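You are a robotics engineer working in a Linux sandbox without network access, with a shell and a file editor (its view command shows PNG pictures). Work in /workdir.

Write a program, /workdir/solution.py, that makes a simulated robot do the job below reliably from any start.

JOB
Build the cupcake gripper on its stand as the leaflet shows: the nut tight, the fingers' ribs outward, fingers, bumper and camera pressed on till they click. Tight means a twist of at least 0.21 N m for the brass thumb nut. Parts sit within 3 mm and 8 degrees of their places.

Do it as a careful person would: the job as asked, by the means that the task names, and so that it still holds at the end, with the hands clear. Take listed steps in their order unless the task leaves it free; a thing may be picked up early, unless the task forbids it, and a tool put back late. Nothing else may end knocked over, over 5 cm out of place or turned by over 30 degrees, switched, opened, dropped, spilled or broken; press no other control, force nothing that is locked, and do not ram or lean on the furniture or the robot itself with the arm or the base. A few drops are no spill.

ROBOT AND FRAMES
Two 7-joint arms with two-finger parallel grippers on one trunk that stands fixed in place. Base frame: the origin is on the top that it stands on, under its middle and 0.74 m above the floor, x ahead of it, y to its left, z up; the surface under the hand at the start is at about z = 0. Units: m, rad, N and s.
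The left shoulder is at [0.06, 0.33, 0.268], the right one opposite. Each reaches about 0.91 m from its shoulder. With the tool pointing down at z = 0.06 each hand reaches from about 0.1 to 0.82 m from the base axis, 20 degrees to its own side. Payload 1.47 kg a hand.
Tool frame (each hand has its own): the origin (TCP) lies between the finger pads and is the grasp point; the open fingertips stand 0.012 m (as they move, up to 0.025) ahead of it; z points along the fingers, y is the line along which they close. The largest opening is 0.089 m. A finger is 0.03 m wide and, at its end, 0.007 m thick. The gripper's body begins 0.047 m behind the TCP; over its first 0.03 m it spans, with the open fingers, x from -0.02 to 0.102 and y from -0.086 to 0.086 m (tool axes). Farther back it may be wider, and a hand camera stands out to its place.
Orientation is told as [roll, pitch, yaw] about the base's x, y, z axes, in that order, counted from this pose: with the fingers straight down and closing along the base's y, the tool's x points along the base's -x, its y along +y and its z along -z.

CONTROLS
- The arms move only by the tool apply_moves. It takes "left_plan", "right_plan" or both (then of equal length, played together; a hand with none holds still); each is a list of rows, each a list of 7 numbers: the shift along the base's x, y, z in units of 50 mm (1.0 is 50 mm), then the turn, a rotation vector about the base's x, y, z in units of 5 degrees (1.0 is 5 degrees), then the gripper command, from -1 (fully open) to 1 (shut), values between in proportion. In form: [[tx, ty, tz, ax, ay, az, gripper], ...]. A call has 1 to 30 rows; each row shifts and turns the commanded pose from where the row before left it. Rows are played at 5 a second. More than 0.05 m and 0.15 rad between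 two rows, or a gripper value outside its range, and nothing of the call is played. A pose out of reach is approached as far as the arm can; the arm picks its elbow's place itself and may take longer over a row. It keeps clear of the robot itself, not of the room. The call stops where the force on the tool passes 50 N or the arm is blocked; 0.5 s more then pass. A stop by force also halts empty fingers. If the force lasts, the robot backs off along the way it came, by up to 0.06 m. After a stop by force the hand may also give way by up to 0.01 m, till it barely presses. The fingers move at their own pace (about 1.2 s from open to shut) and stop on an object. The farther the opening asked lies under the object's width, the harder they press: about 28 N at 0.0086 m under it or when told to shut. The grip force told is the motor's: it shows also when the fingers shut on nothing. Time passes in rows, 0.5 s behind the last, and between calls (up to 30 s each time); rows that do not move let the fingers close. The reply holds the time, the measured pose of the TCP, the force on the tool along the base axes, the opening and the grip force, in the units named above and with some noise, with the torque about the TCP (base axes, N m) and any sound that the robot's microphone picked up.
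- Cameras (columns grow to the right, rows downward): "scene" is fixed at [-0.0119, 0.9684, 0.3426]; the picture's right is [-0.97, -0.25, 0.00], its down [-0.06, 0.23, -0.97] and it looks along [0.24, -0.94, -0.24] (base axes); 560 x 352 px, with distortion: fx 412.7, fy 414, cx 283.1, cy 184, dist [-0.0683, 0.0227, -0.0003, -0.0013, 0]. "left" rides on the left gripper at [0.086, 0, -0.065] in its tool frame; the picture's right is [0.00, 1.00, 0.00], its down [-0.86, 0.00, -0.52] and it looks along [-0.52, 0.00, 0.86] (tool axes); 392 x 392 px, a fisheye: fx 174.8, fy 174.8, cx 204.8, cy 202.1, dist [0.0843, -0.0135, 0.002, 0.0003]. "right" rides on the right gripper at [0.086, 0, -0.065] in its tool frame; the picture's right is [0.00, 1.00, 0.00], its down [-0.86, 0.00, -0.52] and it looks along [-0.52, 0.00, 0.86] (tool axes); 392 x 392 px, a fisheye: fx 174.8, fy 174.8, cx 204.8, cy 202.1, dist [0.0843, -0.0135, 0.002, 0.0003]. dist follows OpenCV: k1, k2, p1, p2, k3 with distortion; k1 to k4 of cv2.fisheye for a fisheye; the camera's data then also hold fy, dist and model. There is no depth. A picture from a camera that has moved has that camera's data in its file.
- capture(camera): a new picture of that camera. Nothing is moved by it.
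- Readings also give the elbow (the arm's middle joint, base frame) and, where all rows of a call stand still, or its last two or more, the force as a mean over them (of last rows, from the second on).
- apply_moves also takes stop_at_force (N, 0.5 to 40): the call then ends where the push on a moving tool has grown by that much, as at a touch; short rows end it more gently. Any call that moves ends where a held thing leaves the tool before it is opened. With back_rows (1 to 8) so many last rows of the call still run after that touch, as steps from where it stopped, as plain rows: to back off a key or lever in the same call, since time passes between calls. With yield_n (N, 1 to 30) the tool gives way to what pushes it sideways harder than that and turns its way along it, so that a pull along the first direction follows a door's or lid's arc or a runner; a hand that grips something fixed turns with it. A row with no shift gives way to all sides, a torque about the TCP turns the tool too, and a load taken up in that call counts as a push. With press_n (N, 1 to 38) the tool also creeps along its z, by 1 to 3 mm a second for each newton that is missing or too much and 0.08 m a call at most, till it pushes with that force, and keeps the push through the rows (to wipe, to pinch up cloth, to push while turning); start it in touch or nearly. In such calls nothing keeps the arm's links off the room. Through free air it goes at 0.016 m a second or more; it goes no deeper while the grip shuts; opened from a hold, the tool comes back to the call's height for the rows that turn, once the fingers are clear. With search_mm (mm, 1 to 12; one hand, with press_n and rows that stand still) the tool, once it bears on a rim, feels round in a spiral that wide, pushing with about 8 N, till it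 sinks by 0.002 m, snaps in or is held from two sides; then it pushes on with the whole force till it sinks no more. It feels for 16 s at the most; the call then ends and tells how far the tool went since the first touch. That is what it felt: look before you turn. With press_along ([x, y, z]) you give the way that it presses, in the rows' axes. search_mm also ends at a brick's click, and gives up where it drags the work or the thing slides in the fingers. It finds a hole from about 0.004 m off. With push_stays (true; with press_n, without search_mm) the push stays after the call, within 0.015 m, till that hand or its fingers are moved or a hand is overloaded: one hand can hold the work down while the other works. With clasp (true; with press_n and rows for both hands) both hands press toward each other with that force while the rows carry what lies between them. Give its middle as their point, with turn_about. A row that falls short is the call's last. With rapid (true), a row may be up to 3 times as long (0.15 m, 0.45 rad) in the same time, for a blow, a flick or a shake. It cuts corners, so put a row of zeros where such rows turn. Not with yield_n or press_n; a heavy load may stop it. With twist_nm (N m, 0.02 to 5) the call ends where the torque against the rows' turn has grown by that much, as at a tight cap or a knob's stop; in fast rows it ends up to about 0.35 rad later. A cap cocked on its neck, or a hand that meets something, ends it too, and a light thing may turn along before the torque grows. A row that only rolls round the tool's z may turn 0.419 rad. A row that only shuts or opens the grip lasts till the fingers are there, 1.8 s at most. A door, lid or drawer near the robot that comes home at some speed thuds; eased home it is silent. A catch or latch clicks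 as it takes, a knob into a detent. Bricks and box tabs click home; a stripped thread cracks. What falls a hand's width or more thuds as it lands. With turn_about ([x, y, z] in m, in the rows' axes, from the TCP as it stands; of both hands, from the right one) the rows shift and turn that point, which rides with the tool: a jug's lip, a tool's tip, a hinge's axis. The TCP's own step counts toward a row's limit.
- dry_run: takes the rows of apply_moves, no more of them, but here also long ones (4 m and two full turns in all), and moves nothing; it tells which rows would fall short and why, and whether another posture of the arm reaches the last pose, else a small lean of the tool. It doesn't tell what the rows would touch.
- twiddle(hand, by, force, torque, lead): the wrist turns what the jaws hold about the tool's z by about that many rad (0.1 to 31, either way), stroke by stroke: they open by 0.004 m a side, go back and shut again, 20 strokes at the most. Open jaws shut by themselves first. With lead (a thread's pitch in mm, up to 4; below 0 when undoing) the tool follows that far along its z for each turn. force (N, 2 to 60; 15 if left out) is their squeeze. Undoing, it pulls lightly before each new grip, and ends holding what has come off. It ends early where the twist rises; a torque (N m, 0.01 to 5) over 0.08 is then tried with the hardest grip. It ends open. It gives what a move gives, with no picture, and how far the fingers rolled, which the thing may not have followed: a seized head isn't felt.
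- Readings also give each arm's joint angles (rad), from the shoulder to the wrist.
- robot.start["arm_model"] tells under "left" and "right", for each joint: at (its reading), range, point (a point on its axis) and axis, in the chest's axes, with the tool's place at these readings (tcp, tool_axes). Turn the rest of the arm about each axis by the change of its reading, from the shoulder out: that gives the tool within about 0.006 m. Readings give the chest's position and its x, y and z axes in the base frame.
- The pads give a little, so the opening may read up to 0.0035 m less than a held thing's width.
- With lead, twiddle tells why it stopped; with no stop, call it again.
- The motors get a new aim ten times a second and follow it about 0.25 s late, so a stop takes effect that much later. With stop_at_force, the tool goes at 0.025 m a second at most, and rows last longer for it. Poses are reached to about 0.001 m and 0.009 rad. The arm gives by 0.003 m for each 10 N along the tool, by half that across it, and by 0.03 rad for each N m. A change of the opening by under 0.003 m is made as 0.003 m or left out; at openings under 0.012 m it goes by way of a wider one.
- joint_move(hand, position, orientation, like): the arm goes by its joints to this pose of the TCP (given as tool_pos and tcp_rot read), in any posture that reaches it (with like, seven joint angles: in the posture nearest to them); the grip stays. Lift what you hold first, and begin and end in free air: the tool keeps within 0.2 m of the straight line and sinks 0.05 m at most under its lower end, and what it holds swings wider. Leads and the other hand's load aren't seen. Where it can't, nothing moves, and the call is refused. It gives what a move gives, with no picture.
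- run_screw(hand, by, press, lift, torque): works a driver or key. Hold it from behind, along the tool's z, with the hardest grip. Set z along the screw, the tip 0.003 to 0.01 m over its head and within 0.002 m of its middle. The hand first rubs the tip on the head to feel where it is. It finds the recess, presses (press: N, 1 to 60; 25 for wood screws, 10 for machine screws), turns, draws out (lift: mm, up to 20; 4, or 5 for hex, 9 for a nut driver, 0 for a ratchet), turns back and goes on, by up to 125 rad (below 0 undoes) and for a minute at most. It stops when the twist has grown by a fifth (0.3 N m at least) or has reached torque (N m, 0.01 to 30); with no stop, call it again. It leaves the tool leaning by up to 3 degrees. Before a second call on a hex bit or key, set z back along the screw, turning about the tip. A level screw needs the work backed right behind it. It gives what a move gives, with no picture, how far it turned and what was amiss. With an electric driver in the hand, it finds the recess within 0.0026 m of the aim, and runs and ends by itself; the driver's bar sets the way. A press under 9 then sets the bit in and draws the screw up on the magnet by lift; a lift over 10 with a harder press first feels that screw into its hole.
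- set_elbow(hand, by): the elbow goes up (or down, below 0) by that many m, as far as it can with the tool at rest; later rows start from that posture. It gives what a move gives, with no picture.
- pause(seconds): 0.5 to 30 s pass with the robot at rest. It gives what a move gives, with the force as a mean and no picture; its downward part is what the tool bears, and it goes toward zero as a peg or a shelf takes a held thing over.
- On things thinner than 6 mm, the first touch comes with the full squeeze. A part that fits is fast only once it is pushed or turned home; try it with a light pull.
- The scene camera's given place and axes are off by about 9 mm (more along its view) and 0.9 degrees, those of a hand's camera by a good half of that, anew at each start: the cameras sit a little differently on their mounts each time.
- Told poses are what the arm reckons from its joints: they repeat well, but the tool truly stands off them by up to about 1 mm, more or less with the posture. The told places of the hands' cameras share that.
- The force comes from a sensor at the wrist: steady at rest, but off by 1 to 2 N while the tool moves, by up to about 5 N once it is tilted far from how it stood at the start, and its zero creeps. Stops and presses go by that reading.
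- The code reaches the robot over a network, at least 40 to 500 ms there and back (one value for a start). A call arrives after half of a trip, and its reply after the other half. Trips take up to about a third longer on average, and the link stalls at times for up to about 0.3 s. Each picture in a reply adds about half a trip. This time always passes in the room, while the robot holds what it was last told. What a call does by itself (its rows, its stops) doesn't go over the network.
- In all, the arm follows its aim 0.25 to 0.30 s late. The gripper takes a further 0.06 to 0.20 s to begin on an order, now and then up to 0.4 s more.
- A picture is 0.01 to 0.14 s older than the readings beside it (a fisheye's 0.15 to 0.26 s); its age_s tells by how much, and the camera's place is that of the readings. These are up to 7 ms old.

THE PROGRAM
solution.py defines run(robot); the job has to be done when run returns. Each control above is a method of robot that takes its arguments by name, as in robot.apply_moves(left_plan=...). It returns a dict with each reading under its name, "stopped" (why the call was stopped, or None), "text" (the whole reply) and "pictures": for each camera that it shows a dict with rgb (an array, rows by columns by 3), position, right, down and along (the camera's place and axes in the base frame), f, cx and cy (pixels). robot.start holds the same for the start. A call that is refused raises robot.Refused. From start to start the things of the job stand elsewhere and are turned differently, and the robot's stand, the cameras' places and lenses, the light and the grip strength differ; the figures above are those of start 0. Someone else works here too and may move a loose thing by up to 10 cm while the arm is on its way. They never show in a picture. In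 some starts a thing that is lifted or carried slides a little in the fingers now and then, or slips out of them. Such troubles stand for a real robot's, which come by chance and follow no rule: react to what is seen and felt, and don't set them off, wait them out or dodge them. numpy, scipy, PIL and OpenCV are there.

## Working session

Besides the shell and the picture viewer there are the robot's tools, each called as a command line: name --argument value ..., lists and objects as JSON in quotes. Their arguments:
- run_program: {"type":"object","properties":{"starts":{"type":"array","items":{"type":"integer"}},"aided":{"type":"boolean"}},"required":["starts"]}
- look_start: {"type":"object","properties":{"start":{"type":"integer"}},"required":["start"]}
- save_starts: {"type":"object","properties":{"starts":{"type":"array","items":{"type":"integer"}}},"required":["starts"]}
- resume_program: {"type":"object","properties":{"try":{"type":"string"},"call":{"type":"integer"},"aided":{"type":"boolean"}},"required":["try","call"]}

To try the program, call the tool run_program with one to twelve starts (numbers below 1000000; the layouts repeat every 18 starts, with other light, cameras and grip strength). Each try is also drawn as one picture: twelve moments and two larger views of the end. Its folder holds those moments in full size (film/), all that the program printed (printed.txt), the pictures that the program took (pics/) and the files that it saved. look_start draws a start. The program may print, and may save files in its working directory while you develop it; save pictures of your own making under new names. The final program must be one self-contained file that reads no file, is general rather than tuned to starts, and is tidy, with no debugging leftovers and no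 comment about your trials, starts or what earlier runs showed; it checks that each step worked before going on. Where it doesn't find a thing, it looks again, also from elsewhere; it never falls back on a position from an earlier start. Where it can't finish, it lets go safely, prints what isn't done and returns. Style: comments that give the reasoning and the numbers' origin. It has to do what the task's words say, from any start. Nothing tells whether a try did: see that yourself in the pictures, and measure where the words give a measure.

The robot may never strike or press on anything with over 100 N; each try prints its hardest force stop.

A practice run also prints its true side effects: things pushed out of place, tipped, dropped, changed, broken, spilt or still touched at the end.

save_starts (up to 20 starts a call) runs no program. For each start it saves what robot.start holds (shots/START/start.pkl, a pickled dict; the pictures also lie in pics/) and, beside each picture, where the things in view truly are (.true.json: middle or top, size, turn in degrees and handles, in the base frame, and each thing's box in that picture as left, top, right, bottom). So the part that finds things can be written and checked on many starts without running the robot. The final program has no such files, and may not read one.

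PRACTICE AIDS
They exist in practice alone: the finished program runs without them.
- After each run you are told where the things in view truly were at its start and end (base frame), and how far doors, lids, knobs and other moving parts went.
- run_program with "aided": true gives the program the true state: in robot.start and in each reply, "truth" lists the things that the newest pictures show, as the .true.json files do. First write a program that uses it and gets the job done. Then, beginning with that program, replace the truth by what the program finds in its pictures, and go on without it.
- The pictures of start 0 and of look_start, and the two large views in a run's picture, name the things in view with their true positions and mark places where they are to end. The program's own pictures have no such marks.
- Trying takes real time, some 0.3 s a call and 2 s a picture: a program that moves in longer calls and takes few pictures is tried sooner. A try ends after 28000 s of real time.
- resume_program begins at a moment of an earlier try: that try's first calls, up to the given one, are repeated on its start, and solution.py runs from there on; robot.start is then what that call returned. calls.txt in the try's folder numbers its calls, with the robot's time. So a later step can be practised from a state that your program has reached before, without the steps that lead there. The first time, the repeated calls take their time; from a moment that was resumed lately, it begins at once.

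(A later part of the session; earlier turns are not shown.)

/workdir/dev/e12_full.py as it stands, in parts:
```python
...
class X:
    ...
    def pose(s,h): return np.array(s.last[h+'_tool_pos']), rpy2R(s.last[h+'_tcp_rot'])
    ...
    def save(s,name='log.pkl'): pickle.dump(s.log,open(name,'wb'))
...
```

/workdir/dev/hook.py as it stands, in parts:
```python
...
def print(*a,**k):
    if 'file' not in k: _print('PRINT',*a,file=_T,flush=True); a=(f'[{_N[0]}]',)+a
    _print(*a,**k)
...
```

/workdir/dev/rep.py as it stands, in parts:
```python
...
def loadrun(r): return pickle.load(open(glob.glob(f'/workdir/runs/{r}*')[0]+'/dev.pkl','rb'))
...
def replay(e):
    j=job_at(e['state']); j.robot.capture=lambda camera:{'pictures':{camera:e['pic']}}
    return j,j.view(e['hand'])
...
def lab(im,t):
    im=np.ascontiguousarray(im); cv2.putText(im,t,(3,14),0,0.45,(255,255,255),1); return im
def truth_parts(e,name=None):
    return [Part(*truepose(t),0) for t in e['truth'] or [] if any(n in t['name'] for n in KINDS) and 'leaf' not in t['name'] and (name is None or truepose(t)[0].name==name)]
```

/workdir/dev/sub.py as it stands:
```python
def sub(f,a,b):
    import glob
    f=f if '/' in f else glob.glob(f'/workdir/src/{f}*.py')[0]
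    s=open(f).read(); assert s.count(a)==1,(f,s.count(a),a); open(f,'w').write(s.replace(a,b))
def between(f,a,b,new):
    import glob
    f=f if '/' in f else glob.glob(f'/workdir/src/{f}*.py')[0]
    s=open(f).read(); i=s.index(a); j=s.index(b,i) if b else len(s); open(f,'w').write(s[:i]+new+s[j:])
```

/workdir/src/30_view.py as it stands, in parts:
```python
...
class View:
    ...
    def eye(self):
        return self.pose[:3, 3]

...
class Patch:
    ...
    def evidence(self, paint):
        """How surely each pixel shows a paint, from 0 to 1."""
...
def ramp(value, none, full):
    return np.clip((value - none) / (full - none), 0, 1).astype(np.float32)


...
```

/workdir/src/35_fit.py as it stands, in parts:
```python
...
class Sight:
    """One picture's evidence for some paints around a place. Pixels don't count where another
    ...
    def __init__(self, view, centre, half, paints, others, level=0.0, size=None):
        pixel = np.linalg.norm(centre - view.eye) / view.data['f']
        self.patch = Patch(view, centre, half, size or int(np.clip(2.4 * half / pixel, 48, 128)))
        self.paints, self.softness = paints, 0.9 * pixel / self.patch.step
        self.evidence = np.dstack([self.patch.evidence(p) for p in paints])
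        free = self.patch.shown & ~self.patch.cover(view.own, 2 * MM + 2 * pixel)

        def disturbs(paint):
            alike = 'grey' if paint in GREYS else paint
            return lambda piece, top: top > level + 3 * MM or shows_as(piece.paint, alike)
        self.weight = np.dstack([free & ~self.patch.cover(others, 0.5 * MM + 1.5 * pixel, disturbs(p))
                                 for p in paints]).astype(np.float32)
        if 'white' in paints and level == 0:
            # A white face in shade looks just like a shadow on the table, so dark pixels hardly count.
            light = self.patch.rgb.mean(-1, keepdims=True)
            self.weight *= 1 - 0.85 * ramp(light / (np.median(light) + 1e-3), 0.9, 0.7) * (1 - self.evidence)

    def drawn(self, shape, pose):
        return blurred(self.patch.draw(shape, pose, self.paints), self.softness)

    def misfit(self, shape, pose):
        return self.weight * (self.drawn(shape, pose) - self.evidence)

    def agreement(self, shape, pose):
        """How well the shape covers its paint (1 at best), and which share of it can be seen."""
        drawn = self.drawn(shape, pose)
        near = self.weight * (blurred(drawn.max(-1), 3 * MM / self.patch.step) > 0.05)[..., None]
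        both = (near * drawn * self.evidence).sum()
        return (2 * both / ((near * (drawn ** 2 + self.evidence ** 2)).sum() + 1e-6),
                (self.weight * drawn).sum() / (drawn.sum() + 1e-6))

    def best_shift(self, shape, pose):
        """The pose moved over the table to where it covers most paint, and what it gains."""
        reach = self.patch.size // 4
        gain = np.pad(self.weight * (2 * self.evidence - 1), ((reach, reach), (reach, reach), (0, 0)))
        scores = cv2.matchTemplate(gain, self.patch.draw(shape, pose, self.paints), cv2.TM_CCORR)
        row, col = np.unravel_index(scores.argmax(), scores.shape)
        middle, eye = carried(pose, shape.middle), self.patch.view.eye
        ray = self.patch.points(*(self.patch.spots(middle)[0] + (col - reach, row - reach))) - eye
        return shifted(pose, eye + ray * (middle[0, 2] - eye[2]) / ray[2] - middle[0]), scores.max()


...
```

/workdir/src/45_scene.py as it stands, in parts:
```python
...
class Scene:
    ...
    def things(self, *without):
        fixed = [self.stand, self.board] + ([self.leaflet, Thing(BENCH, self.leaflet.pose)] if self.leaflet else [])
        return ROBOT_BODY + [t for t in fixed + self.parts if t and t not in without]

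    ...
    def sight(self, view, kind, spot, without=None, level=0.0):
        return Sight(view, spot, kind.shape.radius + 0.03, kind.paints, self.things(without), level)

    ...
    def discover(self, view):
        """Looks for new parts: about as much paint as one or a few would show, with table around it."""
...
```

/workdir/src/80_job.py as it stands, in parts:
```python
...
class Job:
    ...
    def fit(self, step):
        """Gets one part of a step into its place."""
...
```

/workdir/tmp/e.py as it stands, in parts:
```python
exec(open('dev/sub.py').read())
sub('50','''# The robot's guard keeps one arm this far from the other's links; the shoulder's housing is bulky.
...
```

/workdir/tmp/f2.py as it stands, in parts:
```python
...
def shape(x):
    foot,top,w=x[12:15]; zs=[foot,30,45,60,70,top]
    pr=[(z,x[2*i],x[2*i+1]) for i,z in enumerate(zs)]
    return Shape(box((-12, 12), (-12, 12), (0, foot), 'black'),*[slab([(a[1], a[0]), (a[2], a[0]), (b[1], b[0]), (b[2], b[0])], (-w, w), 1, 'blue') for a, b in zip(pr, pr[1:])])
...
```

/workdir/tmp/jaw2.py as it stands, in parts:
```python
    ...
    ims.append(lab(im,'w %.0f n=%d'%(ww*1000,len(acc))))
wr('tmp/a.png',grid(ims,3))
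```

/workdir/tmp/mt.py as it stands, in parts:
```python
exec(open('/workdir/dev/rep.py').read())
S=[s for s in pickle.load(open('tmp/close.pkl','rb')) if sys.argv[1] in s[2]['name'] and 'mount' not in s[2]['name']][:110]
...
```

```bash
cd /workdir && export OMP_NUM_THREADS=1 && cat > tmp/q.py <<'E'
exec(open('dev/rep.py').read())
D=loadrun('024_start48')
P=np.array([.692,.242,.019])
rows=[]
for e in D['log']:
    try: j,v=replay(e)
    except Exception as x: continue
    if j.scene.stand is None: continue
    d=np.linalg.norm(P-v.eye)
    if d<0.5 and (P-v.eye)@v.pose[:3,2]>0.5*d:
        rows.append((d,e['n'],j,v))
print([(round(d,2),n) for d,n,_,_ in rows])
ims=[]
for d,n,j,v in sorted(rows,key=lambda r:r[0])[:40:4]:
    s=Sight(v,P,0.06,['white'],[],size=96)
    s2=Sight(v,P,0.06,['black'],[],size=96)
    a=cv2.resize((np.clip(s.patch.rgb,0,1)*255).astype('u1') if s.patch.rgb.max()<=1.01 else s.patch.rgb.astype('u1'),(200,200))
    e=np.zeros((96,96,3)); e[...,1]=s.evidence[...,0]; e[...,0]=s2.evidence[...,0]
    ims.append(np.vstack([lab(a,f'{n} d{d:.2f}'),cv2.resize((e*255).astype('u1'),(200,200))]))
from PIL import Image
Image.fromarray(np.vstack([np.hstack(ims[:5]),np.hstack(ims[5:10])])).save('tmp/a.png')
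E
python3 tmp/q.py; cat src/30_view.py src/25_kinds.py
```

```text
[(np.float64(0.46), 6), (np.float64(0.45), 9), (np.float64(0.46), 31), (np.float64(0.45), 46), (np.float64(0.4), 96), (np.float64(0.38), 99), (np.float64(0.37), 118), (np.float64(0.43), 132), (np.float64(0.39), 134), (np.float64(0.44), 170), (np.float64(0.41), 255), (np.float64(0.41), 281), (np.float64(0.29), 328), (np.float64(0.23), 338), (np.float64(0.43), 418), (np.float64(0.42), 437), (np.float64(0.4), 474), (np.float64(0.28), 496), (np.float64(0.3), 508), (np.float64(0.39), 541), (np.float64(0.42), 590), (np.float64(0.43), 592), (np.float64(0.41), 627), (np.float64(0.4), 674), (np.float64(0.29), 680), (np.float64(0.23), 688), (np.float64(0.39), 738), (np.float64(0.43), 790), (np.float64(0.41), 796), (np.float64(0.48), 836), (np.float64(0.41), 850), (np.float64(0.48), 880), (np.float64(0.29), 885), (np.float64(0.23), 893), (np.float64(0.38), 971), (np.float64(0.43), 994), (np.float64(0.41), 1001), (np.float64(0.41), 1061), (np.float64(0.46), 1084), (np.float64(0.28), 1098), (np.float64(0.3), 1109), (np.float64(0.32), 1136), (np.float64(0.34), 1164), (np.float64(0.43), 1180), (np.float64(0.38), 1210), (np.float64(0.4), 1230), (np.float64(0.5), 1273), (np.float64(0.41), 1288), (np.float64(0.42), 1291), (np.float64(0.46), 1305), (np.float64(0.28), 1323), (np.float64(0.47), 1331), (np.float64(0.22), 1345), (np.float64(0.4), 1452), (np.float64(0.41), 1458), (np.float64(0.44), 1476), (np.float64(0.39), 1540), (np.float64(0.28), 1556), (np.float64(0.3), 1577), (np.float64(0.39), 1615), (np.float64(0.44), 1655), (np.float64(0.42), 1658), (np.float64(0.41), 1689), (np.float64(0.41), 1741), (np.float64(0.41), 1745), (np.float64(0.28), 1766), (np.float64(0.3), 1785)]


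# --------------------------------------------------------------------------
# Pictures
# --------------------------------------------------------------------------

class View:
    """A picture of a hand's fisheye, with the camera's frame (right, down, along)."""

    def __init__(self, picture, correction=np.eye(4)):
        self.data = picture
        self.rgb = np.asarray(picture['rgb'], np.float32)
        self.told = frame(np.column_stack([picture[k] for k in ('right', 'down', 'along')]),
                          picture['position'])
        self.pose = self.told @ correction
        self.own = []               # the robot's moving parts, as they stood
        self.table = self.table_colour()

    @property
    def eye(self):
        return self.pose[:3, 3]

    def pixels(self, points, pose=None):
        pose = self.pose if pose is None else pose
        rays = (points - pose[:3, 3]) @ pose[:3, :3]
        across = np.hypot(rays[..., 0], rays[..., 1]) + 1e-12
        angle = np.arctan2(across, rays[..., 2])
        bent = angle * np.polyval([*self.data['dist'][::-1], 1], angle ** 2) / across
        return np.stack([self.data['cx'] + self.data['f'] * bent * rays[..., 0],
                         self.data['cy'] + self.data['fy'] * bent * rays[..., 1]], -1)

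    def colours(self, points):
        """The colours in which a grid of points appears, and where the lens shows them at all."""
        spots = self.pixels(points).astype(np.float32)
        radius = np.hypot(spots[..., 0] - self.data['cx'], spots[..., 1] - self.data['cy'])
        # The round picture of the lens fades out from about 198 px off its middle.
        shown = (radius < 197) & (spots > 1).all(-1) & (spots < np.array(self.rgb.shape[1::-1]) - 2).all(-1)
        return cv2.remap(self.rgb, spots, None, cv2.INTER_CUBIC).clip(0), shown

    def table_colour(self):
        """The brown of the table top. All colours are judged against it, which takes
        out the light and the camera's cast."""
        spread = np.linspace(-1.2, 1.2, 50) * max(self.eye[2], 0.2)
        ground = np.stack([*np.meshgrid(spread, spread), np.zeros((50, 50))], -1) + self.eye * (1, 1, 0)
        rgb, shown = self.colours(ground)
        red, green, blue = rgb.transpose(2, 0, 1)
        brown = shown & (green > 45) & (abs(red - 1.27 * green) < 0.17 * green) \
            & (abs(blue - 0.76 * green) < 0.13 * green)
        return np.median(rgb[brown if brown.sum() > 30 else shown], axis=0) + 1e-3


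class Patch:
    """What a view shows around a point, redrawn on a plane through that point."""

    def __init__(self, view, centre, half, size, level=False):
        self.view, self.centre, self.size, self.step = view, np.array(centre), size, 2 * half / size
        along = -EZ if level else unit(centre - view.eye)
        right = EX if level else unit(np.cross(view.pose[:3, 1], along))
        self.axes = np.column_stack([right, np.cross(along, right), along])
        self.foot = (self.centre - view.eye) @ self.axes
        rows, cols = np.indices((size, size))
        self.rgb, self.shown = view.colours(self.points(cols, rows))

    def points(self, cols, rows):
        offsets = (np.stack([cols, rows], -1) - (self.size - 1) / 2) * self.step
        return self.centre + offsets @ self.axes[:, :2].T

    def spots(self, points):
        """Columns and rows of points; those that aren't in front are left out."""
        rays = (points - self.view.eye) @ self.axes
        rays = rays[rays[:, 2] > 0.02 * self.foot[2]]
        return (rays[:, :2] * self.foot[2] / rays[:, 2:] - self.foot[:2]) / self.step + (self.size - 1) / 2

    def fill(self, image, points, colour, zoom=1):
        spots = (self.spots(points) + 0.5) * zoom - 0.5
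        if len(spots) > 2:
            outline = cv2.convexHull(np.round(spots.clip(-2e4, 2e4) * 16).astype(np.int32))
            cv2.fillConvexPoly(image, outline, colour, shift=4)

    def cover(self, things, margin, counts=lambda piece, top: True):
        """The mask of what the things' pieces hide, widened by a margin. They are drawn from
        low to high, so a piece that doesn't count clears the mask where it lies over others."""
        mask = np.zeros((self.size, self.size), np.uint8)
        outlines = [(carried(thing.pose, piece.dots), piece) for thing in things for piece in thing.shape.pieces]
        for points, piece in sorted(outlines, key=lambda outline: outline[0][:, 2].max()):
            self.fill(mask, points, int(counts(piece, points[:, 2].max())))
        return cv2.distanceTransform(1 - mask, cv2.DIST_L2, 3) * self.step <= margin

    def draw(self, shape, pose, paints):
        """Which share of each pixel shows each paint of a shape (drawn three times as fine)."""
        image = np.zeros((3 * self.size, 3 * self.size, len(paints)), np.uint8)
        eye = (self.view.eye - pose[:3, 3]) @ pose[:3, :3]
        for piece in sorted(shape.pieces, key=lambda p: -np.linalg.norm(p.middle - eye)):
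            self.fill(image, carried(pose, piece.corners), [255 * shows_as(piece.paint, p) for p in paints], 3)
        small = cv2.resize(image, (self.size, self.size), interpolation=cv2.INTER_AREA)
        return small.reshape(self.size, self.size, -1).astype(np.float32) / 255

    def evidence(self, paint):
        """How surely each pixel shows a paint, from 0 to 1."""
        rgb = self.rgb / self.view.table
        # In a glint on brass the red is cut off (at 230 to 255); it is really about as strong as the green.
        glint = (self.rgb[..., 0] > 220) & (self.rgb[..., 2] < 0.7 * self.rgb[..., 1])
        rgb[glint, 0] = rgb[glint, :2].max(-1)
        light = rgb.mean(-1)
        tint = (rgb[..., 0] - rgb[..., 1] + 1j * (rgb[..., 2] - rgb[..., 1])) / (light + 0.02)
        if paint == 'table':
            return ramp(abs(tint - GREY / 5), 0.2, 0.12) * ramp(light, 0.3, 0.45)
        if paint in TINTS:
            share = tint / TINTS[paint][0]      # 0 on the table, 1 on the paint
            off_hue = abs(np.angle(share)) / DEG - TINTS[paint][1]
            found = ramp(share.real, 0.25, 0.75) * ramp(off_hue, 6, -6) * ramp(light, 0.15, 0.3)
            if paint == 'brass':
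                # In a stronger glint the green is cut off too; a grey as bright would have 1.2 times
                # as much blue. Where it is all white, it counts as far as it borders on brass.
                red, green, blue = self.rgb.transpose(2, 0, 1)
                washed = green > np.maximum(215, 0.94 * red)
                found = np.maximum(found, washed * (blue < 0.93 * green) * ramp(rgb[..., 2] - 1.16 * rgb[..., 1], 0, -0.3))
                found = np.maximum(found, ndimage.binary_propagation(found > 0.5, mask=washed | (found > 0.5)) & washed)
            return found
        # Glare greys the table too, by up to half: grey counts from the table's own nearby.
        share = tint / GREY
        bare = self.shown & (abs(share - 0.2) < 0.45) & (light > 0.6)
        reach = 0.015 / self.step
        glare = blurred(bare * share.real, reach) / (blurred(bare, reach) + 0.02)
        grey = ramp((share.real - glare) / (1 - glare), 0.3, 0.75) * ramp(abs(np.angle(share)) / DEG, 55, 40)
        dark = ramp(light, 0.45, 0.3)       # near black the hue is noise; no shadow is as dark
        if paint == 'cool':
            return np.maximum(grey, dark)
        not_blue = ramp(share.real, 2.3, 1.7)       # the fingers' blue lies on beyond grey
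        if paint == 'white':
            return not_blue * grey * ramp(light, 0.5, 0.75)
        return not_blue * np.maximum(grey * (ramp(light, 0.95, 0.7) if paint == 'black' else 1), dark)


# A paint's tint is red less green and (imaginary) blue less green, over the mean of the
# three, with the table's colour as 1, 1, 1. With it, the degrees that its hue may stray.
TINTS = {'orange': (0.49 - 0.43j, 23), 'red': (1.1 + 0.02j, 22), 'green': (-0.79 - 0.51j, 35),
         'blue': (-0.57 + 0.62j, 35), 'brass': (0.06 - 0.62j, 23)}
GREY = -0.165 + 0.21j
GREYS = ('white', 'metal', 'black')


def shows_as(paint, sought):
    return paint in {'grey': GREYS, 'cool': (*GREYS, 'blue')}.get(sought, (sought,))


def ramp(value, none, full):
    return np.clip((value - none) / (full - none), 0, 1).astype(np.float32)


def blurred(image, sigma):
    return cv2.GaussianBlur(image.astype(np.float32), (0, 0), sigma).reshape(image.shape)


class Pinch:
    """A way to take a part: the line that the jaws close along, a point on it between the
    pads, the width, and the half sizes of the patch of the part that the pads may bear on."""

    def __init__(self, axis, point, width, patch, reads=None, worth=1.0, wedged=False, shut=0):
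        self.axis, self.point, self.width = unit(axis), np.array(point) * MM, width * MM
        self.reads = (reads or width) * MM      # the opening that is told while it is held
        self.worth, self.wedged, self.shut = worth, wedged, shut * MM       # shut: the opening to ask for
        across = unit(np.cross(self.axis, EZ)) if abs(self.axis[2]) < 0.9 else EX
        grid = np.array(list(itertools.product(np.linspace(-1, 1, 9), repeat=2))) * patch * MM
        self.patch = grid @ np.array([across, np.cross(across, self.axis)])


def round_pinches(height, width, half_length, reads=None):
    """Across a round part, every 15 degrees."""
    return [Pinch(turn(a * EZ) @ EY, (0, 0, height), width, (0.5, half_length), reads)
            for a in np.arange(0, 180, 15) * DEG]


class Kind:
    """A kind of part. Its rests are the frames in which it can lie on a level top, the
    upright one first; `laid_out` are directions of it that may point down when it is laid out."""

    def __init__(self, name, count, shape, paints, period, laid_out, pinches):
        self.name, self.count, self.shape, self.paints = name, count, shape, paints
        self.period, self.pinches = period, pinches      # it looks the same turned by period; 0: round
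        self.skin = shape.skin(5 * MM)
        weights = [p.hull.volume for p in shape.pieces]
        self.mass_centre = np.average([p.middle for p in shape.pieces], axis=0, weights=weights)
        self.rests = self.stable_frames()
        self.usual = [self.rest_of(frame(levelling(down))) for down in laid_out]

    def stable_frames(self):
        """A face of the hull is a rest where any tilt of up to 15 degrees lifts the centre of mass."""
        arms, downs = self.shape.corners - self.mass_centre, [-EZ]
        reversible = len({p.paint for p in self.shape.pieces}) == 1 and self.name != 'bumper'
        too_flat = self.shape.corners[:, 2].max() < self.shape.radius / 2       # to stay on its edge
        tilts = np.array([turn(by * DEG * turn(a * EZ) @ EX) @ -EZ
                          for a in np.arange(0, 360, 10) * DEG for by in (0.5, 15)])
        for down in ConvexHull(arms).equations[:, :3]:
            if self.period == 0:
                down = np.array([np.hypot(down[0], down[1]), 0, down[2]])
                steady = abs(down[2]) < 0.01 or abs(down[2]) > 0.99
            else:
                steady = (arms @ (tilts @ levelling(down)).T).max(0).min() > (arms @ down).max()
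            if steady and not too_flat and not (reversible and down[2] > 0.9) \
                    and max(down @ d for d in downs) < 0.98:
                downs.append(down)
        rots = [levelling(d) for d in downs]
        return [frame(r, (0, 0, -(self.shape.corners @ r[2]).min())) for r in rots]

    def rest_of(self, pose):
        downs = np.array([r[2, :3] for r in self.rests])
        if self.period == 0:
            return int(np.argmin(abs(downs[:, 2] - pose[2, 2])))
        return int(np.argmax(downs @ pose[2, :3]))

    def twin(self, pose, old):
        """Of the poses that look the same as one, the nearest to an older one."""
        angle = rotation_between(pose, old) @ pose[:3, 2]
        return pose @ flat(0, 0, angle - (wrap(angle, self.period) if self.period else 0))

    def lying(self, rest, spot, yaw, level=0.0):
        """Its frame in a rest, with its middle over a spot."""
        pose = flat(0, 0, yaw, level) @ self.rests[rest]
        return shifted(pose, [*(spot[:2] - carried(pose, self.shape.middle)[0, :2]), 0])


KINDS = {k.name: k for k in (
    # Across a diagonal the pads wedge into the corners between the hub's arms and centre it.
    Kind('hub', 1, HUB, ['orange'], 90 * DEG, [-EZ],
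         [Pinch((s, 1, 0), (0, 0, 7.5), 78, (15, 7.5), wedged=True) for s in (1, -1)]
         + [Pinch(turn(a * EZ) @ EY, turn(a * EZ) @ (46, 0, 7.5), 34, (15, 7.5), worth=0.6)
            for a in np.arange(4) * 90 * DEG]),
    Kind('mount', 4, MOUNT, ['white'], 360 * DEG, [-EZ],
         [Pinch(EY, (0, 0, 21), 23.5, (13, 8)), Pinch(EX, (0, 0, 34), 12, (4, 3.5), worth=0.4),
          Pinch(EX, (-2.75, 0, 18.5), 50.5, (4, 4), worth=0.5), Pinch(EZ, (0, 0, 19), 38, (6, 4), worth=0.6)]),
    Kind('disc', 1, DISC, ['red'], 0, [-EZ], round_pinches(4.5, 56, 4.5)),
    Kind('nut', 1, NUT, ['brass'], 0, [-EZ],
         round_pinches(11, 29.2, 5) + [Pinch(EZ, (0, 0, 8), 16, (7, 7), worth=0.7)]),
    Kind('bumper', 1, BUMPER, ['green'], 0, [-EZ],
         round_pinches(8.5, 32, 8.5) + [Pinch(EZ, (0, 0, 8.5), 17, (10, 10), worth=0.7)]),
    # The fingers' rubber gives by 6 mm in the grip. Lengthwise a finger bends, so the jaws stop short.
    Kind('finger', 4, FINGER, ['blue', 'cool'], 360 * DEG, [EY, -EY],
         [Pinch(EY, (-3, 0, 42), 20, (8, 18), reads=14), Pinch(EX, (0, 0, 7), 24, (12, 6), reads=18),
          Pinch((1, 0, 0.12), (-3, 0, 34), 18, (10, 12), reads=12.5, worth=0.5),
          Pinch(EZ, (-8, 0, 38.5), 77.5, (4, 10), reads=66, worth=0.1, shut=64)]),
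    Kind('camera', 1, CAMERA, ['black', 'grey'], 0, [EX],
         round_pinches(18.5, 24, 18) + [Pinch(EZ, (0, 0, 21.5), 43, (6, 6), worth=0.5)]))}


class Part(Thing):
    """A part of the job, as far as it is known."""

    def __init__(self, kind, pose, seen_from):
        super().__init__(kind.shape, pose)
        self.kind, self.seen_from = kind, seen_from      # how far off the camera was
        self.fitted = False
        self.handled = False        # then it may lie in any rest
        self.slides = 0             # how often it was seen to have slid in the jaws
        self.sights = []            # the best near picture of it where it lies, if there is one

    def apart(self, pose):
        """How far a corner of it would move at most, if it took another pose."""
        return np.linalg.norm(carried(self.pose, self.shape.corners) - carried(pose, self.shape.corners), axis=1).max()
```

View /workdir/tmp/a.png

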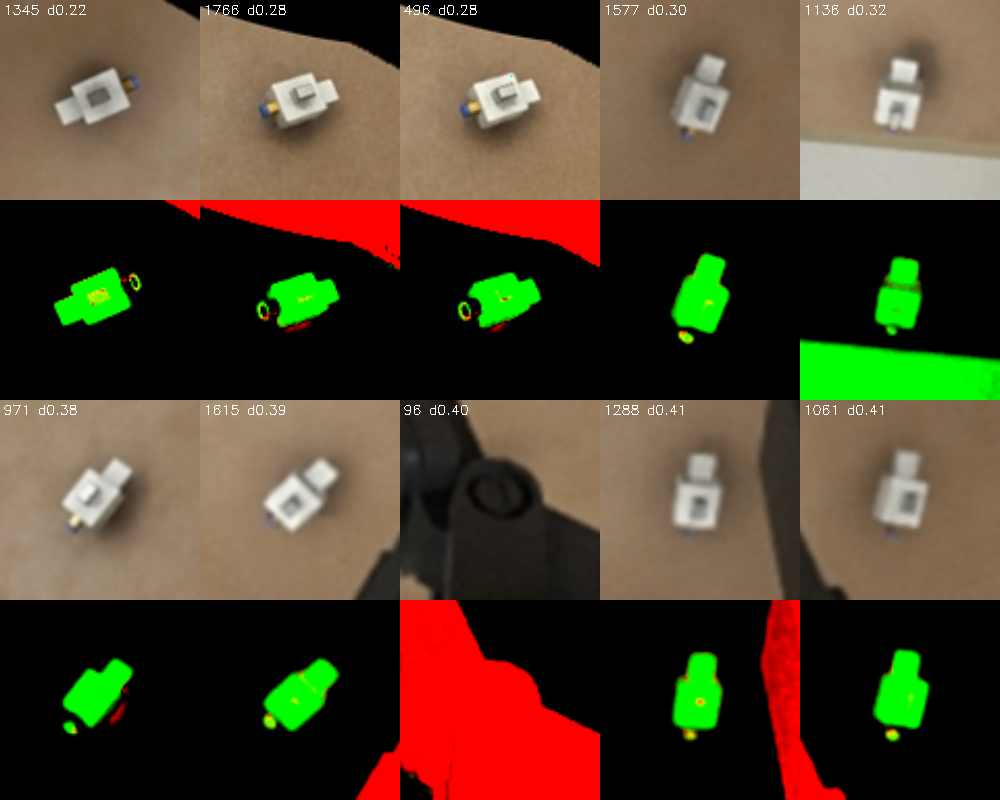

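```bash
cd /workdir && export OMP_NUM_THREADS=1 && cat tmp/ph.py; cat dev/replaytest.py; cat dev/hook.py
```

```text
exec(open('dev/rep.py').read())
import glob,sys
# all phantoms and overlaps in logged states
for d in sorted(glob.glob('runs/02[0-9]*')+glob.glob('runs/01[6-9]*')):
    try: D=pickle.load(open(d+'/dev.pkl','rb'))
    except Exception as e: continue
    seen=set(); worst=0
    for n,st in D['states'].items():
        j=job_at(st); L=[p for p in j.scene.parts if not p.fitted]
        for k in KINDS.values():
            if len(j.scene.of_kind(k))>k.count and k.name not in seen:
                seen.add(k.name); print(d,n,'surplus',[_ps(p) for p in j.scene.of_kind(k)])
        for a,b in itertools.combinations(L,2):
            if np.linalg.norm(a.middle-b.middle)<0.1:
                g=b.distance(carried(a.pose,a.kind.skin)).min()
                if g<-0.001 and (a.kind.name,b.kind.name) not in seen: seen.add((a.kind.name,b.kind.name)); print(d,n,'overlap %.1f'%(g*1000),_ps(a),_ps(b))
exec(open('/workdir/dev/rep.py').read())
import collections
res=collections.defaultdict(list)
for run in sys.argv[1:]:
    D=loadrun(run); mem=[]
    for e in D['log']:
        st=e['state']
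        if st['stand'] is None or st['held'] or not e['truth'] or np.allclose(st['body']['correction']['left'],np.eye(4)): continue
        j,v=replay(e); TP=truth_parts(e); new=[]
        for p in [p for p in j.scene.parts if not p.fitted]:
            T=[t for t in TP if t.kind is p.kind and np.linalg.norm(t.middle-p.middle)<0.05]
            if not T: continue
            t=T[0]; old=[m for m in mem if m[0] is p.kind and np.linalg.norm(m[1]-t.middle)<0.002]
            if old: p.sights=old[0][2]; p.pose=old[0][3]
            d=np.linalg.norm(p.middle-v.eye); was=p.pose
            if d<0.3:
                ok=j.scene.follow(p,v)
                if d<0.22 and (was is not p.pose or not ok):
                    err=np.linalg.norm(p.middle-t.middle)*1000
                    up=abs(p.pose[2,2])>0.7; tup=abs(t.pose[2,2])>0.7
                    ang=0 if p.kind.period==0 else np.linalg.norm(rotation_between(p.kind.twin(p.pose,t.pose),t.pose))/DEG
                    res[p.kind.name].append(err)
                    if err>4 or up!=tup or ang>10 or not ok: print(run,e['n'],_ps(p),'err %.1f ang %.0f'%(err,ang),ok)
            new.append((p.kind,t.middle,getattr(p,'sights',[]),p.pose))
        mem=new+[m for m in mem if not any(m[0] is n[0] and np.linalg.norm(m[1]-n[1])<0.002 for n in new)][:30]
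for k,v in res.items(): print(k,len(v),np.percentile(v,[50,90,99]).round(1))


# ======== development hook ========
import pickle, time, traceback, json, os
_T=open('trace.txt','w'); _LOG=[]; _N=[0]; _STATES={}; _J=[None]; _T0=time.process_time()
def _tr(*a):
    print(*a,file=_T,flush=True)
class _Wrap:
    def __init__(s,r): s._r=r; s.start=r.start; s.Refused=r.Refused; s.truth=r.start.get('truth')
    def __getattr__(s,name):
        f=getattr(s._r,name)
        def g(**k):
            _N[0]+=1
            try: r=f(**k)
            except s.Refused as e:
                _N[0]-=1; _tr(_N[0],name,'REFUSED',e,k.get('hand'),np.round(k.get('position',0),3),np.round(k.get('like',0),2)); raise
            if name=='capture':
                s.truth=r.get('truth'); _tr(_N[0],'capture',k['camera']); return r
            h=k.get('hand') or ('left' if 'left_plan' in k else 'right')
            o={a:b for a,b in k.items() if 'plan' not in a and a not in('hand','position','orientation','like')}
            if h+'_plan' in k:
                P=np.array(k[h+'_plan']); o['n']=len(P); o['d']=(P[:,:3].sum(0)*50).round(1).tolist(); o['g']=round(float(P[0,6]),2)
            if 'like' in k: o['dq']=round(float(abs(np.array(k['like'])-r[h+'_joint angles']).max()),2); o['q']=np.round(r[h+'_joint angles'],1).tolist()
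            ex=[l.replace('the force on the tool changed by as much as was asked','FORCE').split('; the commanded')[0][:150] for l in r['text'].split('\n') if not l.startswith(('left_','right_','chest','time_s')) and 'joints allow' not in l]
            if h+'_tool_pos' in r:
                _tr(_N[0],name[:5],h[0],' '.join(f'{a[:6]}={b}' for a,b in o.items()),'p',(np.array(r[h+'_tool_pos'])*1000).round(1).tolist(),'r',np.degrees(r[h+'_tcp_rot']).round(1).tolist(),'F',r[h+'_contact_force'],'Tz',r[h+'_ft_torque'][2],'w',round(r[h+'_width']*1000,1),r[h+'_grasp_force'],*ex)
            else: _tr(_N[0],name,ex)
            return r
        return g
def _state(j):
    s=j.scene; b=j.body
    return pickle.loads(pickle.dumps(dict(stand=s.stand and s.stand.pose,leaflet=s.leaflet and s.leaflet.pose,board=s.board and s.board.pose,seen=s.seen,bare=s.bare,
        parts=[(p.kind.name,{k:v for k,v in vars(p).items() if k not in('kind','shape','sights')}) for p in s.parts],
        held=j.held and (j.held[0],j.held[1].kind.name,j.held[1].kind.pinches.index(j.held[2]),j.held[3]),
        body={k:v for k,v in vars(b).items() if k not in('robot','arms','reading')},reading={k:v for k,v in b.reading.items() if k not in('pictures',)},
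        job={k:v for k,v in vars(j).items() if k not in('robot','body','scene','held')},start={k:j.robot.start[k] for k in('arm_model','chest position','chest axes')})))
def _restore(j,st):
    s=j.scene
    s.stand,s.leaflet,s.board=[None if st[k] is None else Thing(S,st[k]) for k,S in(('stand',STAND),('leaflet',LEAFLET),('board',BOARD))]
    s.seen,s.bare=st['seen'].copy(),st['bare'].copy(); s.parts=[]
    for n,d in st['parts']:
        p=Part(KINDS[n],d['pose'],0); vars(p).update(d); s.parts.append(p)
    vars(j.body).update(st['body']); j.body.reading=st['reading']; vars(j).update(st['job'])
    h=st['held']; j.held=h and (h[0],Part(KINDS[h[1]],np.eye(4),0),KINDS[h[1]].pinches[h[2]],h[3])
def _after(cls,name,fn):
    old=getattr(cls,name)
    def new(self,*a,**k):
        r=old(self,*a,**k); fn(self,r,*a,**k); return r
    setattr(cls,name,new)
def _before(cls,name,fn):
    old=getattr(cls,name)
    def new(self,*a,**k):
        fn(self,*a,**k); return old(self,*a,**k)
    setattr(cls,name,new)
def _ps(p): return f"{p.kind.name}@{(p.middle*1000).round(1).tolist()} y{yaw_of(p.pose)/DEG:.0f} r{p.kind.rest_of(p.pose)} d{p.seen_from:.2f}"
def _err(p,truth):
    T=[t for t in truth or [] if t['name'].endswith(p.kind.name) or (p.kind.name in('hub','disc','nut') and p.kind.name in t['name'])]
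    if not T: return ''
    t=min(T,key=lambda t:np.linalg.norm(t['centre']-p.middle))
    return f" truth{((t['centre']-p.middle)*1000).round(1).tolist()} yaw{t['yaw']} tilt{t['tilt']}"
def _saw(b,v,hand,picture=None):
    j=_J[0]; _LOG.append(dict(n=_N[0],hand=hand,pic=v.data,state=_state(j),truth=j.robot.truth))
_after(Body,'view',_saw)
def _held_err(j,v,hand):
    if j.held:
        h,p,_,g=j.held; q=Part(p.kind,j.body.tool(h)@inverse(g),0); _tr('    HELD',_ps(q),'tilt%.0f'%(np.arccos(q.pose[2,2].clip(-1,1))/DEG),_err(q,j.robot.truth))
_after(Body,'view',lambda b,v,hand,picture=None:_held_err(_J[0],v,hand))
_old_update=Scene.update
def _update(s,v):
    was={p:p.pose for p in s.parts}; t=time.process_time(); _old_update(s,v); truth=_J[0].robot.truth
    for p in was:
        if p not in s.parts: _tr('    - lost',_ps(p))
    for p in s.parts:
        if p not in was: _tr('    + new',_ps(p),_err(p,truth))
        elif was[p] is not p.pose and (p.seen_from<0.2 or np.linalg.norm(p.pose-was[p])>0.3): _tr('    ~',_ps(p),'by %.1f'%(1000*np.linalg.norm(carried(p.pose,p.shape.corners)-carried(was[p],p.shape.corners),axis=1).max()),_err(p,truth))
    if time.process_time()-t>4: _tr('    update %.1fs'%(time.process_time()-t))
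Scene.update=_update
def _chosen(j,r,step):
    p,m=r; lean=np.arccos(-m.take.tool[2,2].clip(-1,1))/DEG
    _tr(f"CHOSE {_ps(p)} {m.take.hand} pinch{p.kind.pinches.index(m.pinch)} lean{lean:.0f} open{m.take.opening*1000:.0f} cost{m.take.cost:.1f}/{m.leave.cost:.1f} final={m.final} goal{(m.goal[:3,3]*1000).round(1).tolist()} cpu{time.process_time()-_T0:.0f}")
_after(Job,'choose',_chosen)
def _mark(j,step):
    _STATES[_N[0]]=_state(j); _tr('STATE',_N[0],step.kind.name)
_before(Job,'choose',_mark)
_after(Job,'find_stand',lambda j,r:_tr('STAND',(j.scene.stand.pose[:2,3]*1000).round(1),round(yaw_of(j.scene.stand.pose)/DEG,1),'bias',(j.body.bias['left']*1000).round(1),'corr',[(c[:3,3]*1000).round(1).tolist() for c in j.body.correction.values()],'leaflet',j.scene.leaflet and j.scene.leaflet.pose[:2,3].round(3),'board',j.scene.board and j.scene.board.pose[:2,3].round(3)))
_after(Scene,'shows_fitted',lambda s,r,part,view:_tr('INSPECT',r,_ps(part),np.round(np.array(s.sight(view,part.kind,part.middle,part,level=part.pose[2,3]+0.012).agreement(part.shape,part.pose),float),2),_err(part,_J[0].robot.truth),'hub',_ps(s.of_kind(KINDS['hub'],True)[0]),_err(s.of_kind(KINDS['hub'],True)[0],_J[0].robot.truth)))
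_print=print
def print(*a,**k):
    if 'file' not in k: _print('PRINT',*a,file=_T,flush=True); a=(f'[{_N[0]}]',)+a
    _print(*a,**k)
_old_init=Job.__init__
def _init(j,robot):
    st=None
    if RESUME:
        st=pickle.load(open(f'/workdir/runs/{RESUME[0]}/dev.pkl','rb'))['states'][RESUME[1]]; robot.start.update(st['start']); _N[0]=RESUME[1]
    _old_init(j,robot); _J[0]=j
    if st: _restore(j,st)
Job.__init__=_init
if STOP:
    def _stop(j,step):
        if step.kind.name==STOP: raise GiveUp('dev stop')
    _before(Job,'fit',_stop)
_run=run
def run(robot):
    try: _run(_Wrap(robot))
    except Exception: print(traceback.format_exc()[-1500:])
    finally:
        print('calls',_N[0],'pics',len(_LOG),'cpu %.0f'%(time.process_time()-_T0)); pickle.dump(dict(log=_LOG,states=_STATES,end=_state(_J[0])),open('dev.pkl','wb'))
```

```bash
cd /workdir && export OMP_NUM_THREADS=1 && cat > dev/disc.py <<'E'
exec(open('/workdir/dev/rep.py').read())
# discover() from scratch on logged views: true finds, misses and phantoms
import collections
out=[]
half=int(sys.argv[1]); runs=sorted(glob.glob('/workdir/runs/02[34]_*'))[half::2]
for d in runs:
    if not os.path.exists(d+'/dev.pkl'): continue
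    D=pickle.load(open(d+'/dev.pkl','rb'))
    L=[e for e in D['log'] if e['state']['stand'] is not None and not e['state']['held'] and e['truth'] and not np.allclose(e['state']['body']['correction']['left'],np.eye(4))]
    L=L[:40:3]+L[40::25]
    for e in L:
        j,v=replay(e); s=j.scene; TP=truth_parts(e)
        s.parts=[p for p in s.parts if p.fitted]; n0=len(s.parts)
        s.discover(v)
        for p in s.parts[n0:]:
            t=min(TP,key=lambda t:np.linalg.norm(t.middle-p.middle)); gap=np.linalg.norm(t.middle-p.middle)
            si=s.sight(v,p.kind,p.middle,p); m,vis=si.agreement(p.shape,p.pose)
            per=[Sight(v,p.middle,p.shape.radius+0.03,[q],s.things(p)).agreement(p.shape,p.pose)[0] for q in p.kind.paints]
            out.append(dict(run=d[-11:],n=e['n'],kind=p.kind.name,true=(t.kind is p.kind and gap<0.04),on=t.kind.name if gap<0.05 else '-',gap=gap,d=p.seen_from,m=m,vis=vis,per=per,at=p.middle))
pickle.dump(out,open(f'/workdir/tmp/disc{half}.pkl','wb'))
E
cat > dev/discsum.py <<'E'
import pickle,numpy as np,sys
O=sum([pickle.load(open(f'/workdir/tmp/disc{h}.pkl','rb')) for h in (0,1)],[])
for k in 'hub mount disc nut bumper finger camera'.split():
    T=[o for o in O if o['kind']==k and o['true']]; F=[o for o in O if o['kind']==k and not o['true']]
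    if T: print(k,'true',len(T),'m',np.percentile([o['m'] for o in T],[2,10,50]).round(2),'p0',np.percentile([o['per'][0] for o in T],[2,10,50]).round(2),'phantom',len(F))
    for o in F[:int(sys.argv[1]) if len(sys.argv)>1 else 0]: print('   ',o['run'],o['n'],o['on'],(o['at'][:2]*1000).round(),'d%.2f m%.2f vis%.2f'%(o['d'],o['m'],o['vis']),np.round(o['per'],2))
E
(time python3 dev/disc.py 0) 2>&1 | tail -5 & python3 dev/disc.py 1 2>&1 | tail -5; wait; python3 dev/discsum.py 30
```

```text
Traceback (most recent call last):
  File "/workdir/dev/disc.py", line 7, in <module>
    if not os.path.exists(d+'/dev.pkl'): continue
           ^^
NameError: name 'os' is not defined. Did you forget to import 'os'?
NameError: name 'os' is not defined. Did you forget to import 'os'?

real	0m0.588s
user	0m0.474s
sys	0m0.061sTraceback (most recent call last):
  File "/workdir/dev/discsum.py", line 2, in <module>
    O=sum([pickle.load(open(f'/workdir/tmp/disc{h}.pkl','rb')) for h in (0,1)],[])
                       ~~~~^^^^^^^^^^^^^^^^^^^^^^^^^^^^^^^^^^
FileNotFoundError: [Errno 2] No such file or directory: '/workdir/tmp/disc0.pkl'
```

```bash
cd /workdir && export OMP_NUM_THREADS=1 && sed -i 's/^import collections/import collections,os/' dev/disc.py; (time python3 dev/disc.py 0) 2>&1 | tail -5 & python3 dev/disc.py 1 2>&1 | tail -5; wait; python3 dev/discsum.py 30
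```

```text
real	2m9.661s
user	2m7.778s
sys	0m0.942s
hub true 34 m [0.94 0.94 0.97] p0 [0.94 0.94 0.97] phantom 0
mount true 199 m [0.89 0.93 0.97] p0 [0.89 0.93 0.97] phantom 30
    023_start29 95 camera [ 434. -202.] d0.32 m0.81 vis0.47 [0.81]
    023_start40 40 mount [ 263. -180.] d0.54 m0.80 vis0.93 [0.8]
    023_start40 40 disc [ 263. -266.] d0.54 m0.87 vis0.93 [0.87]
    023_start40 62 - [ 18. 264.] d0.39 m0.91 vis0.76 [0.91]
    023_start40 62 - [-117.  135.] d0.45 m0.76 vis1.00 [0.76]
    023_start40 62 - [-61.  11.] d0.51 m0.89 vis0.73 [0.89]
    023_start40 106 - [200. 340.] d0.59 m0.86 vis0.58 [0.86]
    023_start40 130 - [133. 110.] d0.55 m0.88 vis0.88 [0.88]
    023_start40 145 - [-110.  192.] d0.46 m0.78 vis1.00 [0.78]
    023_start40 145 - [-70.  14.] d0.56 m0.95 vis0.67 [0.95]
    023_start40 158 - [-78.  -0.] d0.51 m0.87 vis0.80 [0.87]
    023_start42 130 camera [ 169. -332.] d0.20 m0.89 vis0.53 [0.89]
    023_start30 108 - [219. 417.] d0.59 m0.86 vis0.67 [0.86]
    023_start30 186 camera [ 205. -234.] d0.31 m0.83 vis0.48 [0.83]
    023_start35 46 - [-313.  280.] d0.38 m0.88 vis1.00 [0.88]
    023_start50 41 camera [111. -99.] d0.53 m0.82 vis0.66 [0.82]
    023_start50 61 camera [133. -99.] d0.57 m0.81 vis0.50 [0.81]
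    024_start39 52 - [-124.  216.] d0.38 m0.74 vis1.00 [0.74]
    024_start39 52 - [-163.   13.] d0.42 m0.85 vis1.00 [0.85]
    024_start39 112 camera [226.  20.] d0.32 m0.88 vis0.48 [0.88]
    024_start39 133 camera [230.  14.] d0.20 m0.86 vis0.55 [0.86]
    024_start39 150 camera [228.  26.] d0.20 m0.87 vis0.53 [0.87]
    024_start44 44 - [-114.  221.] d0.39 m0.75 vis1.00 [0.75]
    024_start44 176 camera [  90. -122.] d0.20 m0.86 vis0.53 [0.86]
    024_start44 219 camera [410. 397.] d0.20 m0.73 vis0.48 [0.73]
    024_start48 196 - [ 60. 645.] d0.39 m0.74 vis1.00 [0.74]
    024_start48 249 camera [ 203. -231.] d0.44 m0.81 vis0.45 [0.81]
    024_start48 705 - [124. 656.] d0.21 m0.87 vis1.00 [0.87]
    024_start48 1338 camera [ 206. -230.] d0.29 m0.88 vis0.54 [0.88]
    024_start48 1780 camera [ 206. -234.] d0.31 m0.85 vis0.50 [0.85]
disc true 68 m [0.96 0.98 0.99] p0 [0.96 0.98 0.99] phantom 0
nut true 61 m [0.91 0.93 0.96] p0 [0.91 0.93 0.96] phantom 11
    024_start45 144 - [ -63. -312.] d0.50 m0.80 vis0.99 [0.8]
    023_start30 224 - [103. 465.] d0.53 m0.80 vis1.00 [0.8]
    023_start33 149 - [  65. -439.] d0.51 m0.80 vis1.00 [0.8]
    023_start33 250 - [ 182. -587.] d0.33 m0.81 vis0.84 [0.81]
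    023_start33 250 - [ 214. -592.] d0.32 m0.85 vis0.86 [0.85]
    023_start33 296 - [ 181. -584.] d0.33 m0.81 vis0.87 [0.81]
    023_start33 296 - [ 210. -593.] d0.32 m0.85 vis0.88 [0.85]
    023_start33 397 - [ 179. -581.] d0.33 m0.83 vis0.94 [0.83]
    023_start33 397 - [ 210. -594.] d0.32 m0.86 vis0.95 [0.86]
    023_start33 461 - [ 188. -586.] d0.29 m0.79 vis1.00 [0.79]
    024_start48 220 - [ 70. 440.] d0.51 m0.80 vis1.00 [0.8]
bumper true 81 m [0.94 0.95 0.97] p0 [0.94 0.95 0.97] phantom 0
finger true 421 m [0.93 0.95 0.97] p0 [0.93 0.96 0.98] phantom 0
camera true 111 m [0.86 0.91 0.95] p0 [0.83 0.88 0.95] phantom 20
    023_start18 195 finger [ 327. -347.] d0.42 m0.82 vis1.00 [0.82 0.83]
    023_start31 355 finger [ 172. -256.] d0.29 m0.80 vis1.00 [0.79 0.8 ]
    023_start40 94 - [-120.  -63.] d0.53 m0.78 vis1.00 [0.78 0.79]
    023_start40 130 - [-128.  -89.] d0.55 m0.78 vis1.00 [0.78 0.8 ]
    023_start40 158 - [-120.    8.] d0.51 m0.79 vis1.00 [0.79 0.8 ]
    024_start34 292 finger [ 149. -164.] d0.20 m0.94 vis0.48 [0.94 0.94]
    024_start38 51 finger [474.   2.] d0.34 m0.83 vis1.00 [0.82 0.84]
    024_start43 53 finger [ 609. -124.] d0.25 m0.94 vis0.65 [0.94 0.93]
    024_start45 314 finger [ 219. -144.] d0.35 m0.95 vis0.66 [0.94 0.95]
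    023_start30 133 - [-55. 370.] d0.53 m0.82 vis1.00 [0.81 0.84]
    023_start30 361 finger [  50. -140.] d0.51 m0.72 vis1.00 [0.7  0.74]
    023_start35 46 - [-181.  480.] d0.47 m0.83 vis1.00 [0.83 0.84]
    023_start35 46 - [-178.  -53.] d0.48 m0.80 vis1.00 [0.79 0.81]
    023_start50 41 - [-128. -395.] d0.47 m0.77 vis1.00 [0.78 0.76]
    023_start50 108 - [-154. -193.] d0.55 m0.81 vis1.00 [0.82 0.83]
    024_start48 113 finger [  53. -138.] d0.47 m0.77 vis1.00 [0.75 0.79]
    024_start48 196 - [-87. 305.] d0.49 m0.81 vis1.00 [0.8  0.82]
    024_start48 264 - [168. 587.] d0.54 m0.81 vis1.00 [0.82 0.82]
    024_start48 264 - [-216.  195.] d0.45 m0.88 vis0.92 [0.88 0.88]
    024_start48 822 - [-231.  188.] d0.46 m0.79 vis1.00 [0.79 0.8 ]
```

```bash
cd /workdir && export OMP_NUM_THREADS=1 && cp -r src bak/src_024 && python3 - <<'E'
exec(open('dev/sub.py').read())
sub('35','''        if 'white' in paints and level == 0:
            # A white face in shade looks just like a shadow on the table, so dark pixels hardly count.
            light = self.patch.rgb.mean(-1, keepdims=True)
            self.weight *= 1 - 0.85 * ramp(light / (np.median(light) + 1e-3), 0.9, 0.7) * (1 - self.evidence)
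''','''        self.trust = self.weight
        if 'white' in paints and level == 0:
            # A white face in shade looks just like a shadow on the table, so dark pixels hardly steer a fit.
            light = self.patch.rgb.mean(-1, keepdims=True)
            self.trust = self.weight * (1 - 0.85 * ramp(light / (np.median(light) + 1e-3), 0.9, 0.7) * (1 - self.evidence))
''')
sub('35',"return self.weight * (self.drawn(shape, pose) - self.evidence)","return self.trust * (self.drawn(shape, pose) - self.evidence)")
sub('35',"gain = np.pad(self.weight * (2","gain = np.pad(self.trust * (2")
E
(python3 dev/disc.py 0) 2>&1 | tail -5 & python3 dev/disc.py 1 2>&1 | tail -5; wait; python3 dev/discsum.py 30 | head -32
```

```text
hub true 34 m [0.94 0.94 0.97] p0 [0.94 0.94 0.97] phantom 0
mount true 203 m [0.82 0.89 0.96] p0 [0.82 0.89 0.96] phantom 20
    023_start40 40 mount [ 263. -180.] d0.54 m0.80 vis0.95 [0.8]
    023_start40 40 disc [ 263. -266.] d0.54 m0.87 vis0.94 [0.87]
    023_start40 62 - [ 18. 264.] d0.39 m0.90 vis0.81 [0.9]
    023_start40 62 - [-117.  135.] d0.45 m0.76 vis1.00 [0.76]
    023_start40 62 - [-61.  11.] d0.51 m0.89 vis0.73 [0.89]
    023_start40 106 - [200. 340.] d0.59 m0.84 vis0.65 [0.84]
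    023_start40 130 - [133. 110.] d0.55 m0.88 vis0.88 [0.88]
    023_start40 145 - [-110.  192.] d0.46 m0.78 vis1.00 [0.78]
    023_start40 145 - [-70.  14.] d0.56 m0.95 vis0.67 [0.95]
    023_start40 158 - [-78.  -0.] d0.51 m0.87 vis0.80 [0.87]
    024_start47 132 - [261. -91.] d0.26 m0.92 vis0.20 [0.92]
    023_start30 108 - [219. 417.] d0.59 m0.86 vis0.67 [0.86]
    023_start33 42 - [ 297. -221.] d0.59 m0.86 vis0.47 [0.86]
    023_start35 46 - [-313.  280.] d0.38 m0.88 vis1.00 [0.88]
    024_start39 52 - [-124.  216.] d0.38 m0.74 vis1.00 [0.74]
    024_start39 52 - [-163.   13.] d0.42 m0.85 vis1.00 [0.85]
    024_start39 112 camera [226.  20.] d0.32 m0.75 vis0.70 [0.75]
    024_start44 44 - [-114.  221.] d0.39 m0.75 vis1.00 [0.75]
    024_start48 196 - [ 60. 645.] d0.39 m0.74 vis1.00 [0.74]
    024_start48 705 - [124. 656.] d0.21 m0.87 vis1.00 [0.87]
disc true 68 m [0.96 0.98 0.99] p0 [0.96 0.98 0.99] phantom 0
nut true 61 m [0.91 0.93 0.96] p0 [0.91 0.93 0.96] phantom 11
    024_start45 144 - [ -63. -312.] d0.50 m0.80 vis0.99 [0.8]
    023_start30 224 - [103. 465.] d0.53 m0.80 vis1.00 [0.8]
    023_start33 149 - [  65. -439.] d0.51 m0.80 vis1.00 [0.8]
    023_start33 250 - [ 182. -587.] d0.33 m0.81 vis0.84 [0.81]
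    023_start33 250 - [ 214. -592.] d0.32 m0.85 vis0.86 [0.85]
    023_start33 296 - [ 181. -584.] d0.33 m0.81 vis0.87 [0.81]
    023_start33 296 - [ 210. -593.] d0.32 m0.85 vis0.88 [0.85]
    023_start33 397 - [ 179. -581.] d0.33 m0.83 vis0.94 [0.83]
```

```bash
cd /workdir && export OMP_NUM_THREADS=1 && cat tmp/v.py; python3 tmp/v.py 023_start40:62:mount:18,264 023_start40:130:mount:133,110 023_start40:40:mount:263,-266 024_start39:52:mount:-163,13 024_start48:705:mount:124,656 024_start47:132:mount:261,-91 023_start30:108:mount:219,417 023_start33:250:nut:182,-587
```

```text
exec(open('dev/rep.py').read())
# v.py run:n:kind:x,y ...
ims=[]
for a in sys.argv[1:]:
    r,n,k,xy=a.split(':'); D=loadrun(r); e=entry(D,int(n)); j,v=replay(e); k=KINDS[k]; spot=np.array([*map(float,xy.split(',')),12][:3])*MM
    near=[p for p in j.scene.of_kind(k) if np.linalg.norm((p.middle-spot)[:2])<0.03]; p=near[0] if near else None
    s=j.scene.sight(v,k,spot,p)
    out=[]
    for rest in range(len(k.rests)):
        pose,c=identify([s],k,spot,[rest]); out.append((round(c),rest,np.round(np.array(s.agreement(k.shape,pose),float),2).tolist(),pose))
    out.sort(key=lambda o:o[0]); print(a,e['n'],'dist %.2f'%np.linalg.norm(v.eye-spot),[o[:3] for o in out[:3]], p and np.round(np.array(s.agreement(k.shape,p.pose),float),2))
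    ims+=[lab(x,f"{r} {e['n']}") for x in panel(s,[Thing(k.shape,out[0][3])],N=300)]
wr('tmp/a.png',grid(ims,min(len(ims),6)))
023_start40:62:mount:18,264 62 dist 0.39 [(166, 7, [0.89, 0.87]), (167, 2, [0.89, 0.87]), (169, 0, [0.89, 0.84])] None
023_start40:130:mount:133,110 130 dist 0.56 [(206, 5, [0.86, 0.99]), (211, 0, [0.86, 0.98]), (211, 1, [0.86, 0.98])] None
023_start40:40:mount:263,-266 40 dist 0.55 [(272, 0, [0.85, 0.89]), (275, 7, [0.84, 0.89]), (276, 1, [0.86, 0.88])] None
024_start39:52:mount:-163,13 52 dist 0.42 [(220, 7, [0.86, 1.0]), (224, 0, [0.85, 1.0]), (224, 1, [0.85, 1.0])] None
024_start48:705:mount:124,656 705 dist 0.21 [(139, 4, [0.86, 1.0]), (148, 7, [0.87, 1.0]), (153, 2, [0.87, 1.0])] None
024_start47:132:mount:261,-91 132 dist 0.24 [(33, 7, [0.93, 0.22]), (35, 5, [0.93, 0.24]), (36, 1, [0.93, 0.21])] None
023_start30:108:mount:219,417 108 dist 0.60 [(192, 1, [0.88, 0.72]), (193, 3, [0.87, 0.69]), (194, 5, [0.87, 0.68])] None
023_start33:250:nut:182,-587 250 dist 0.37 [(297, 1, [0.81, 1.0]), (324, 0, [0.78, 1.0])] [0.81 0.87]
```

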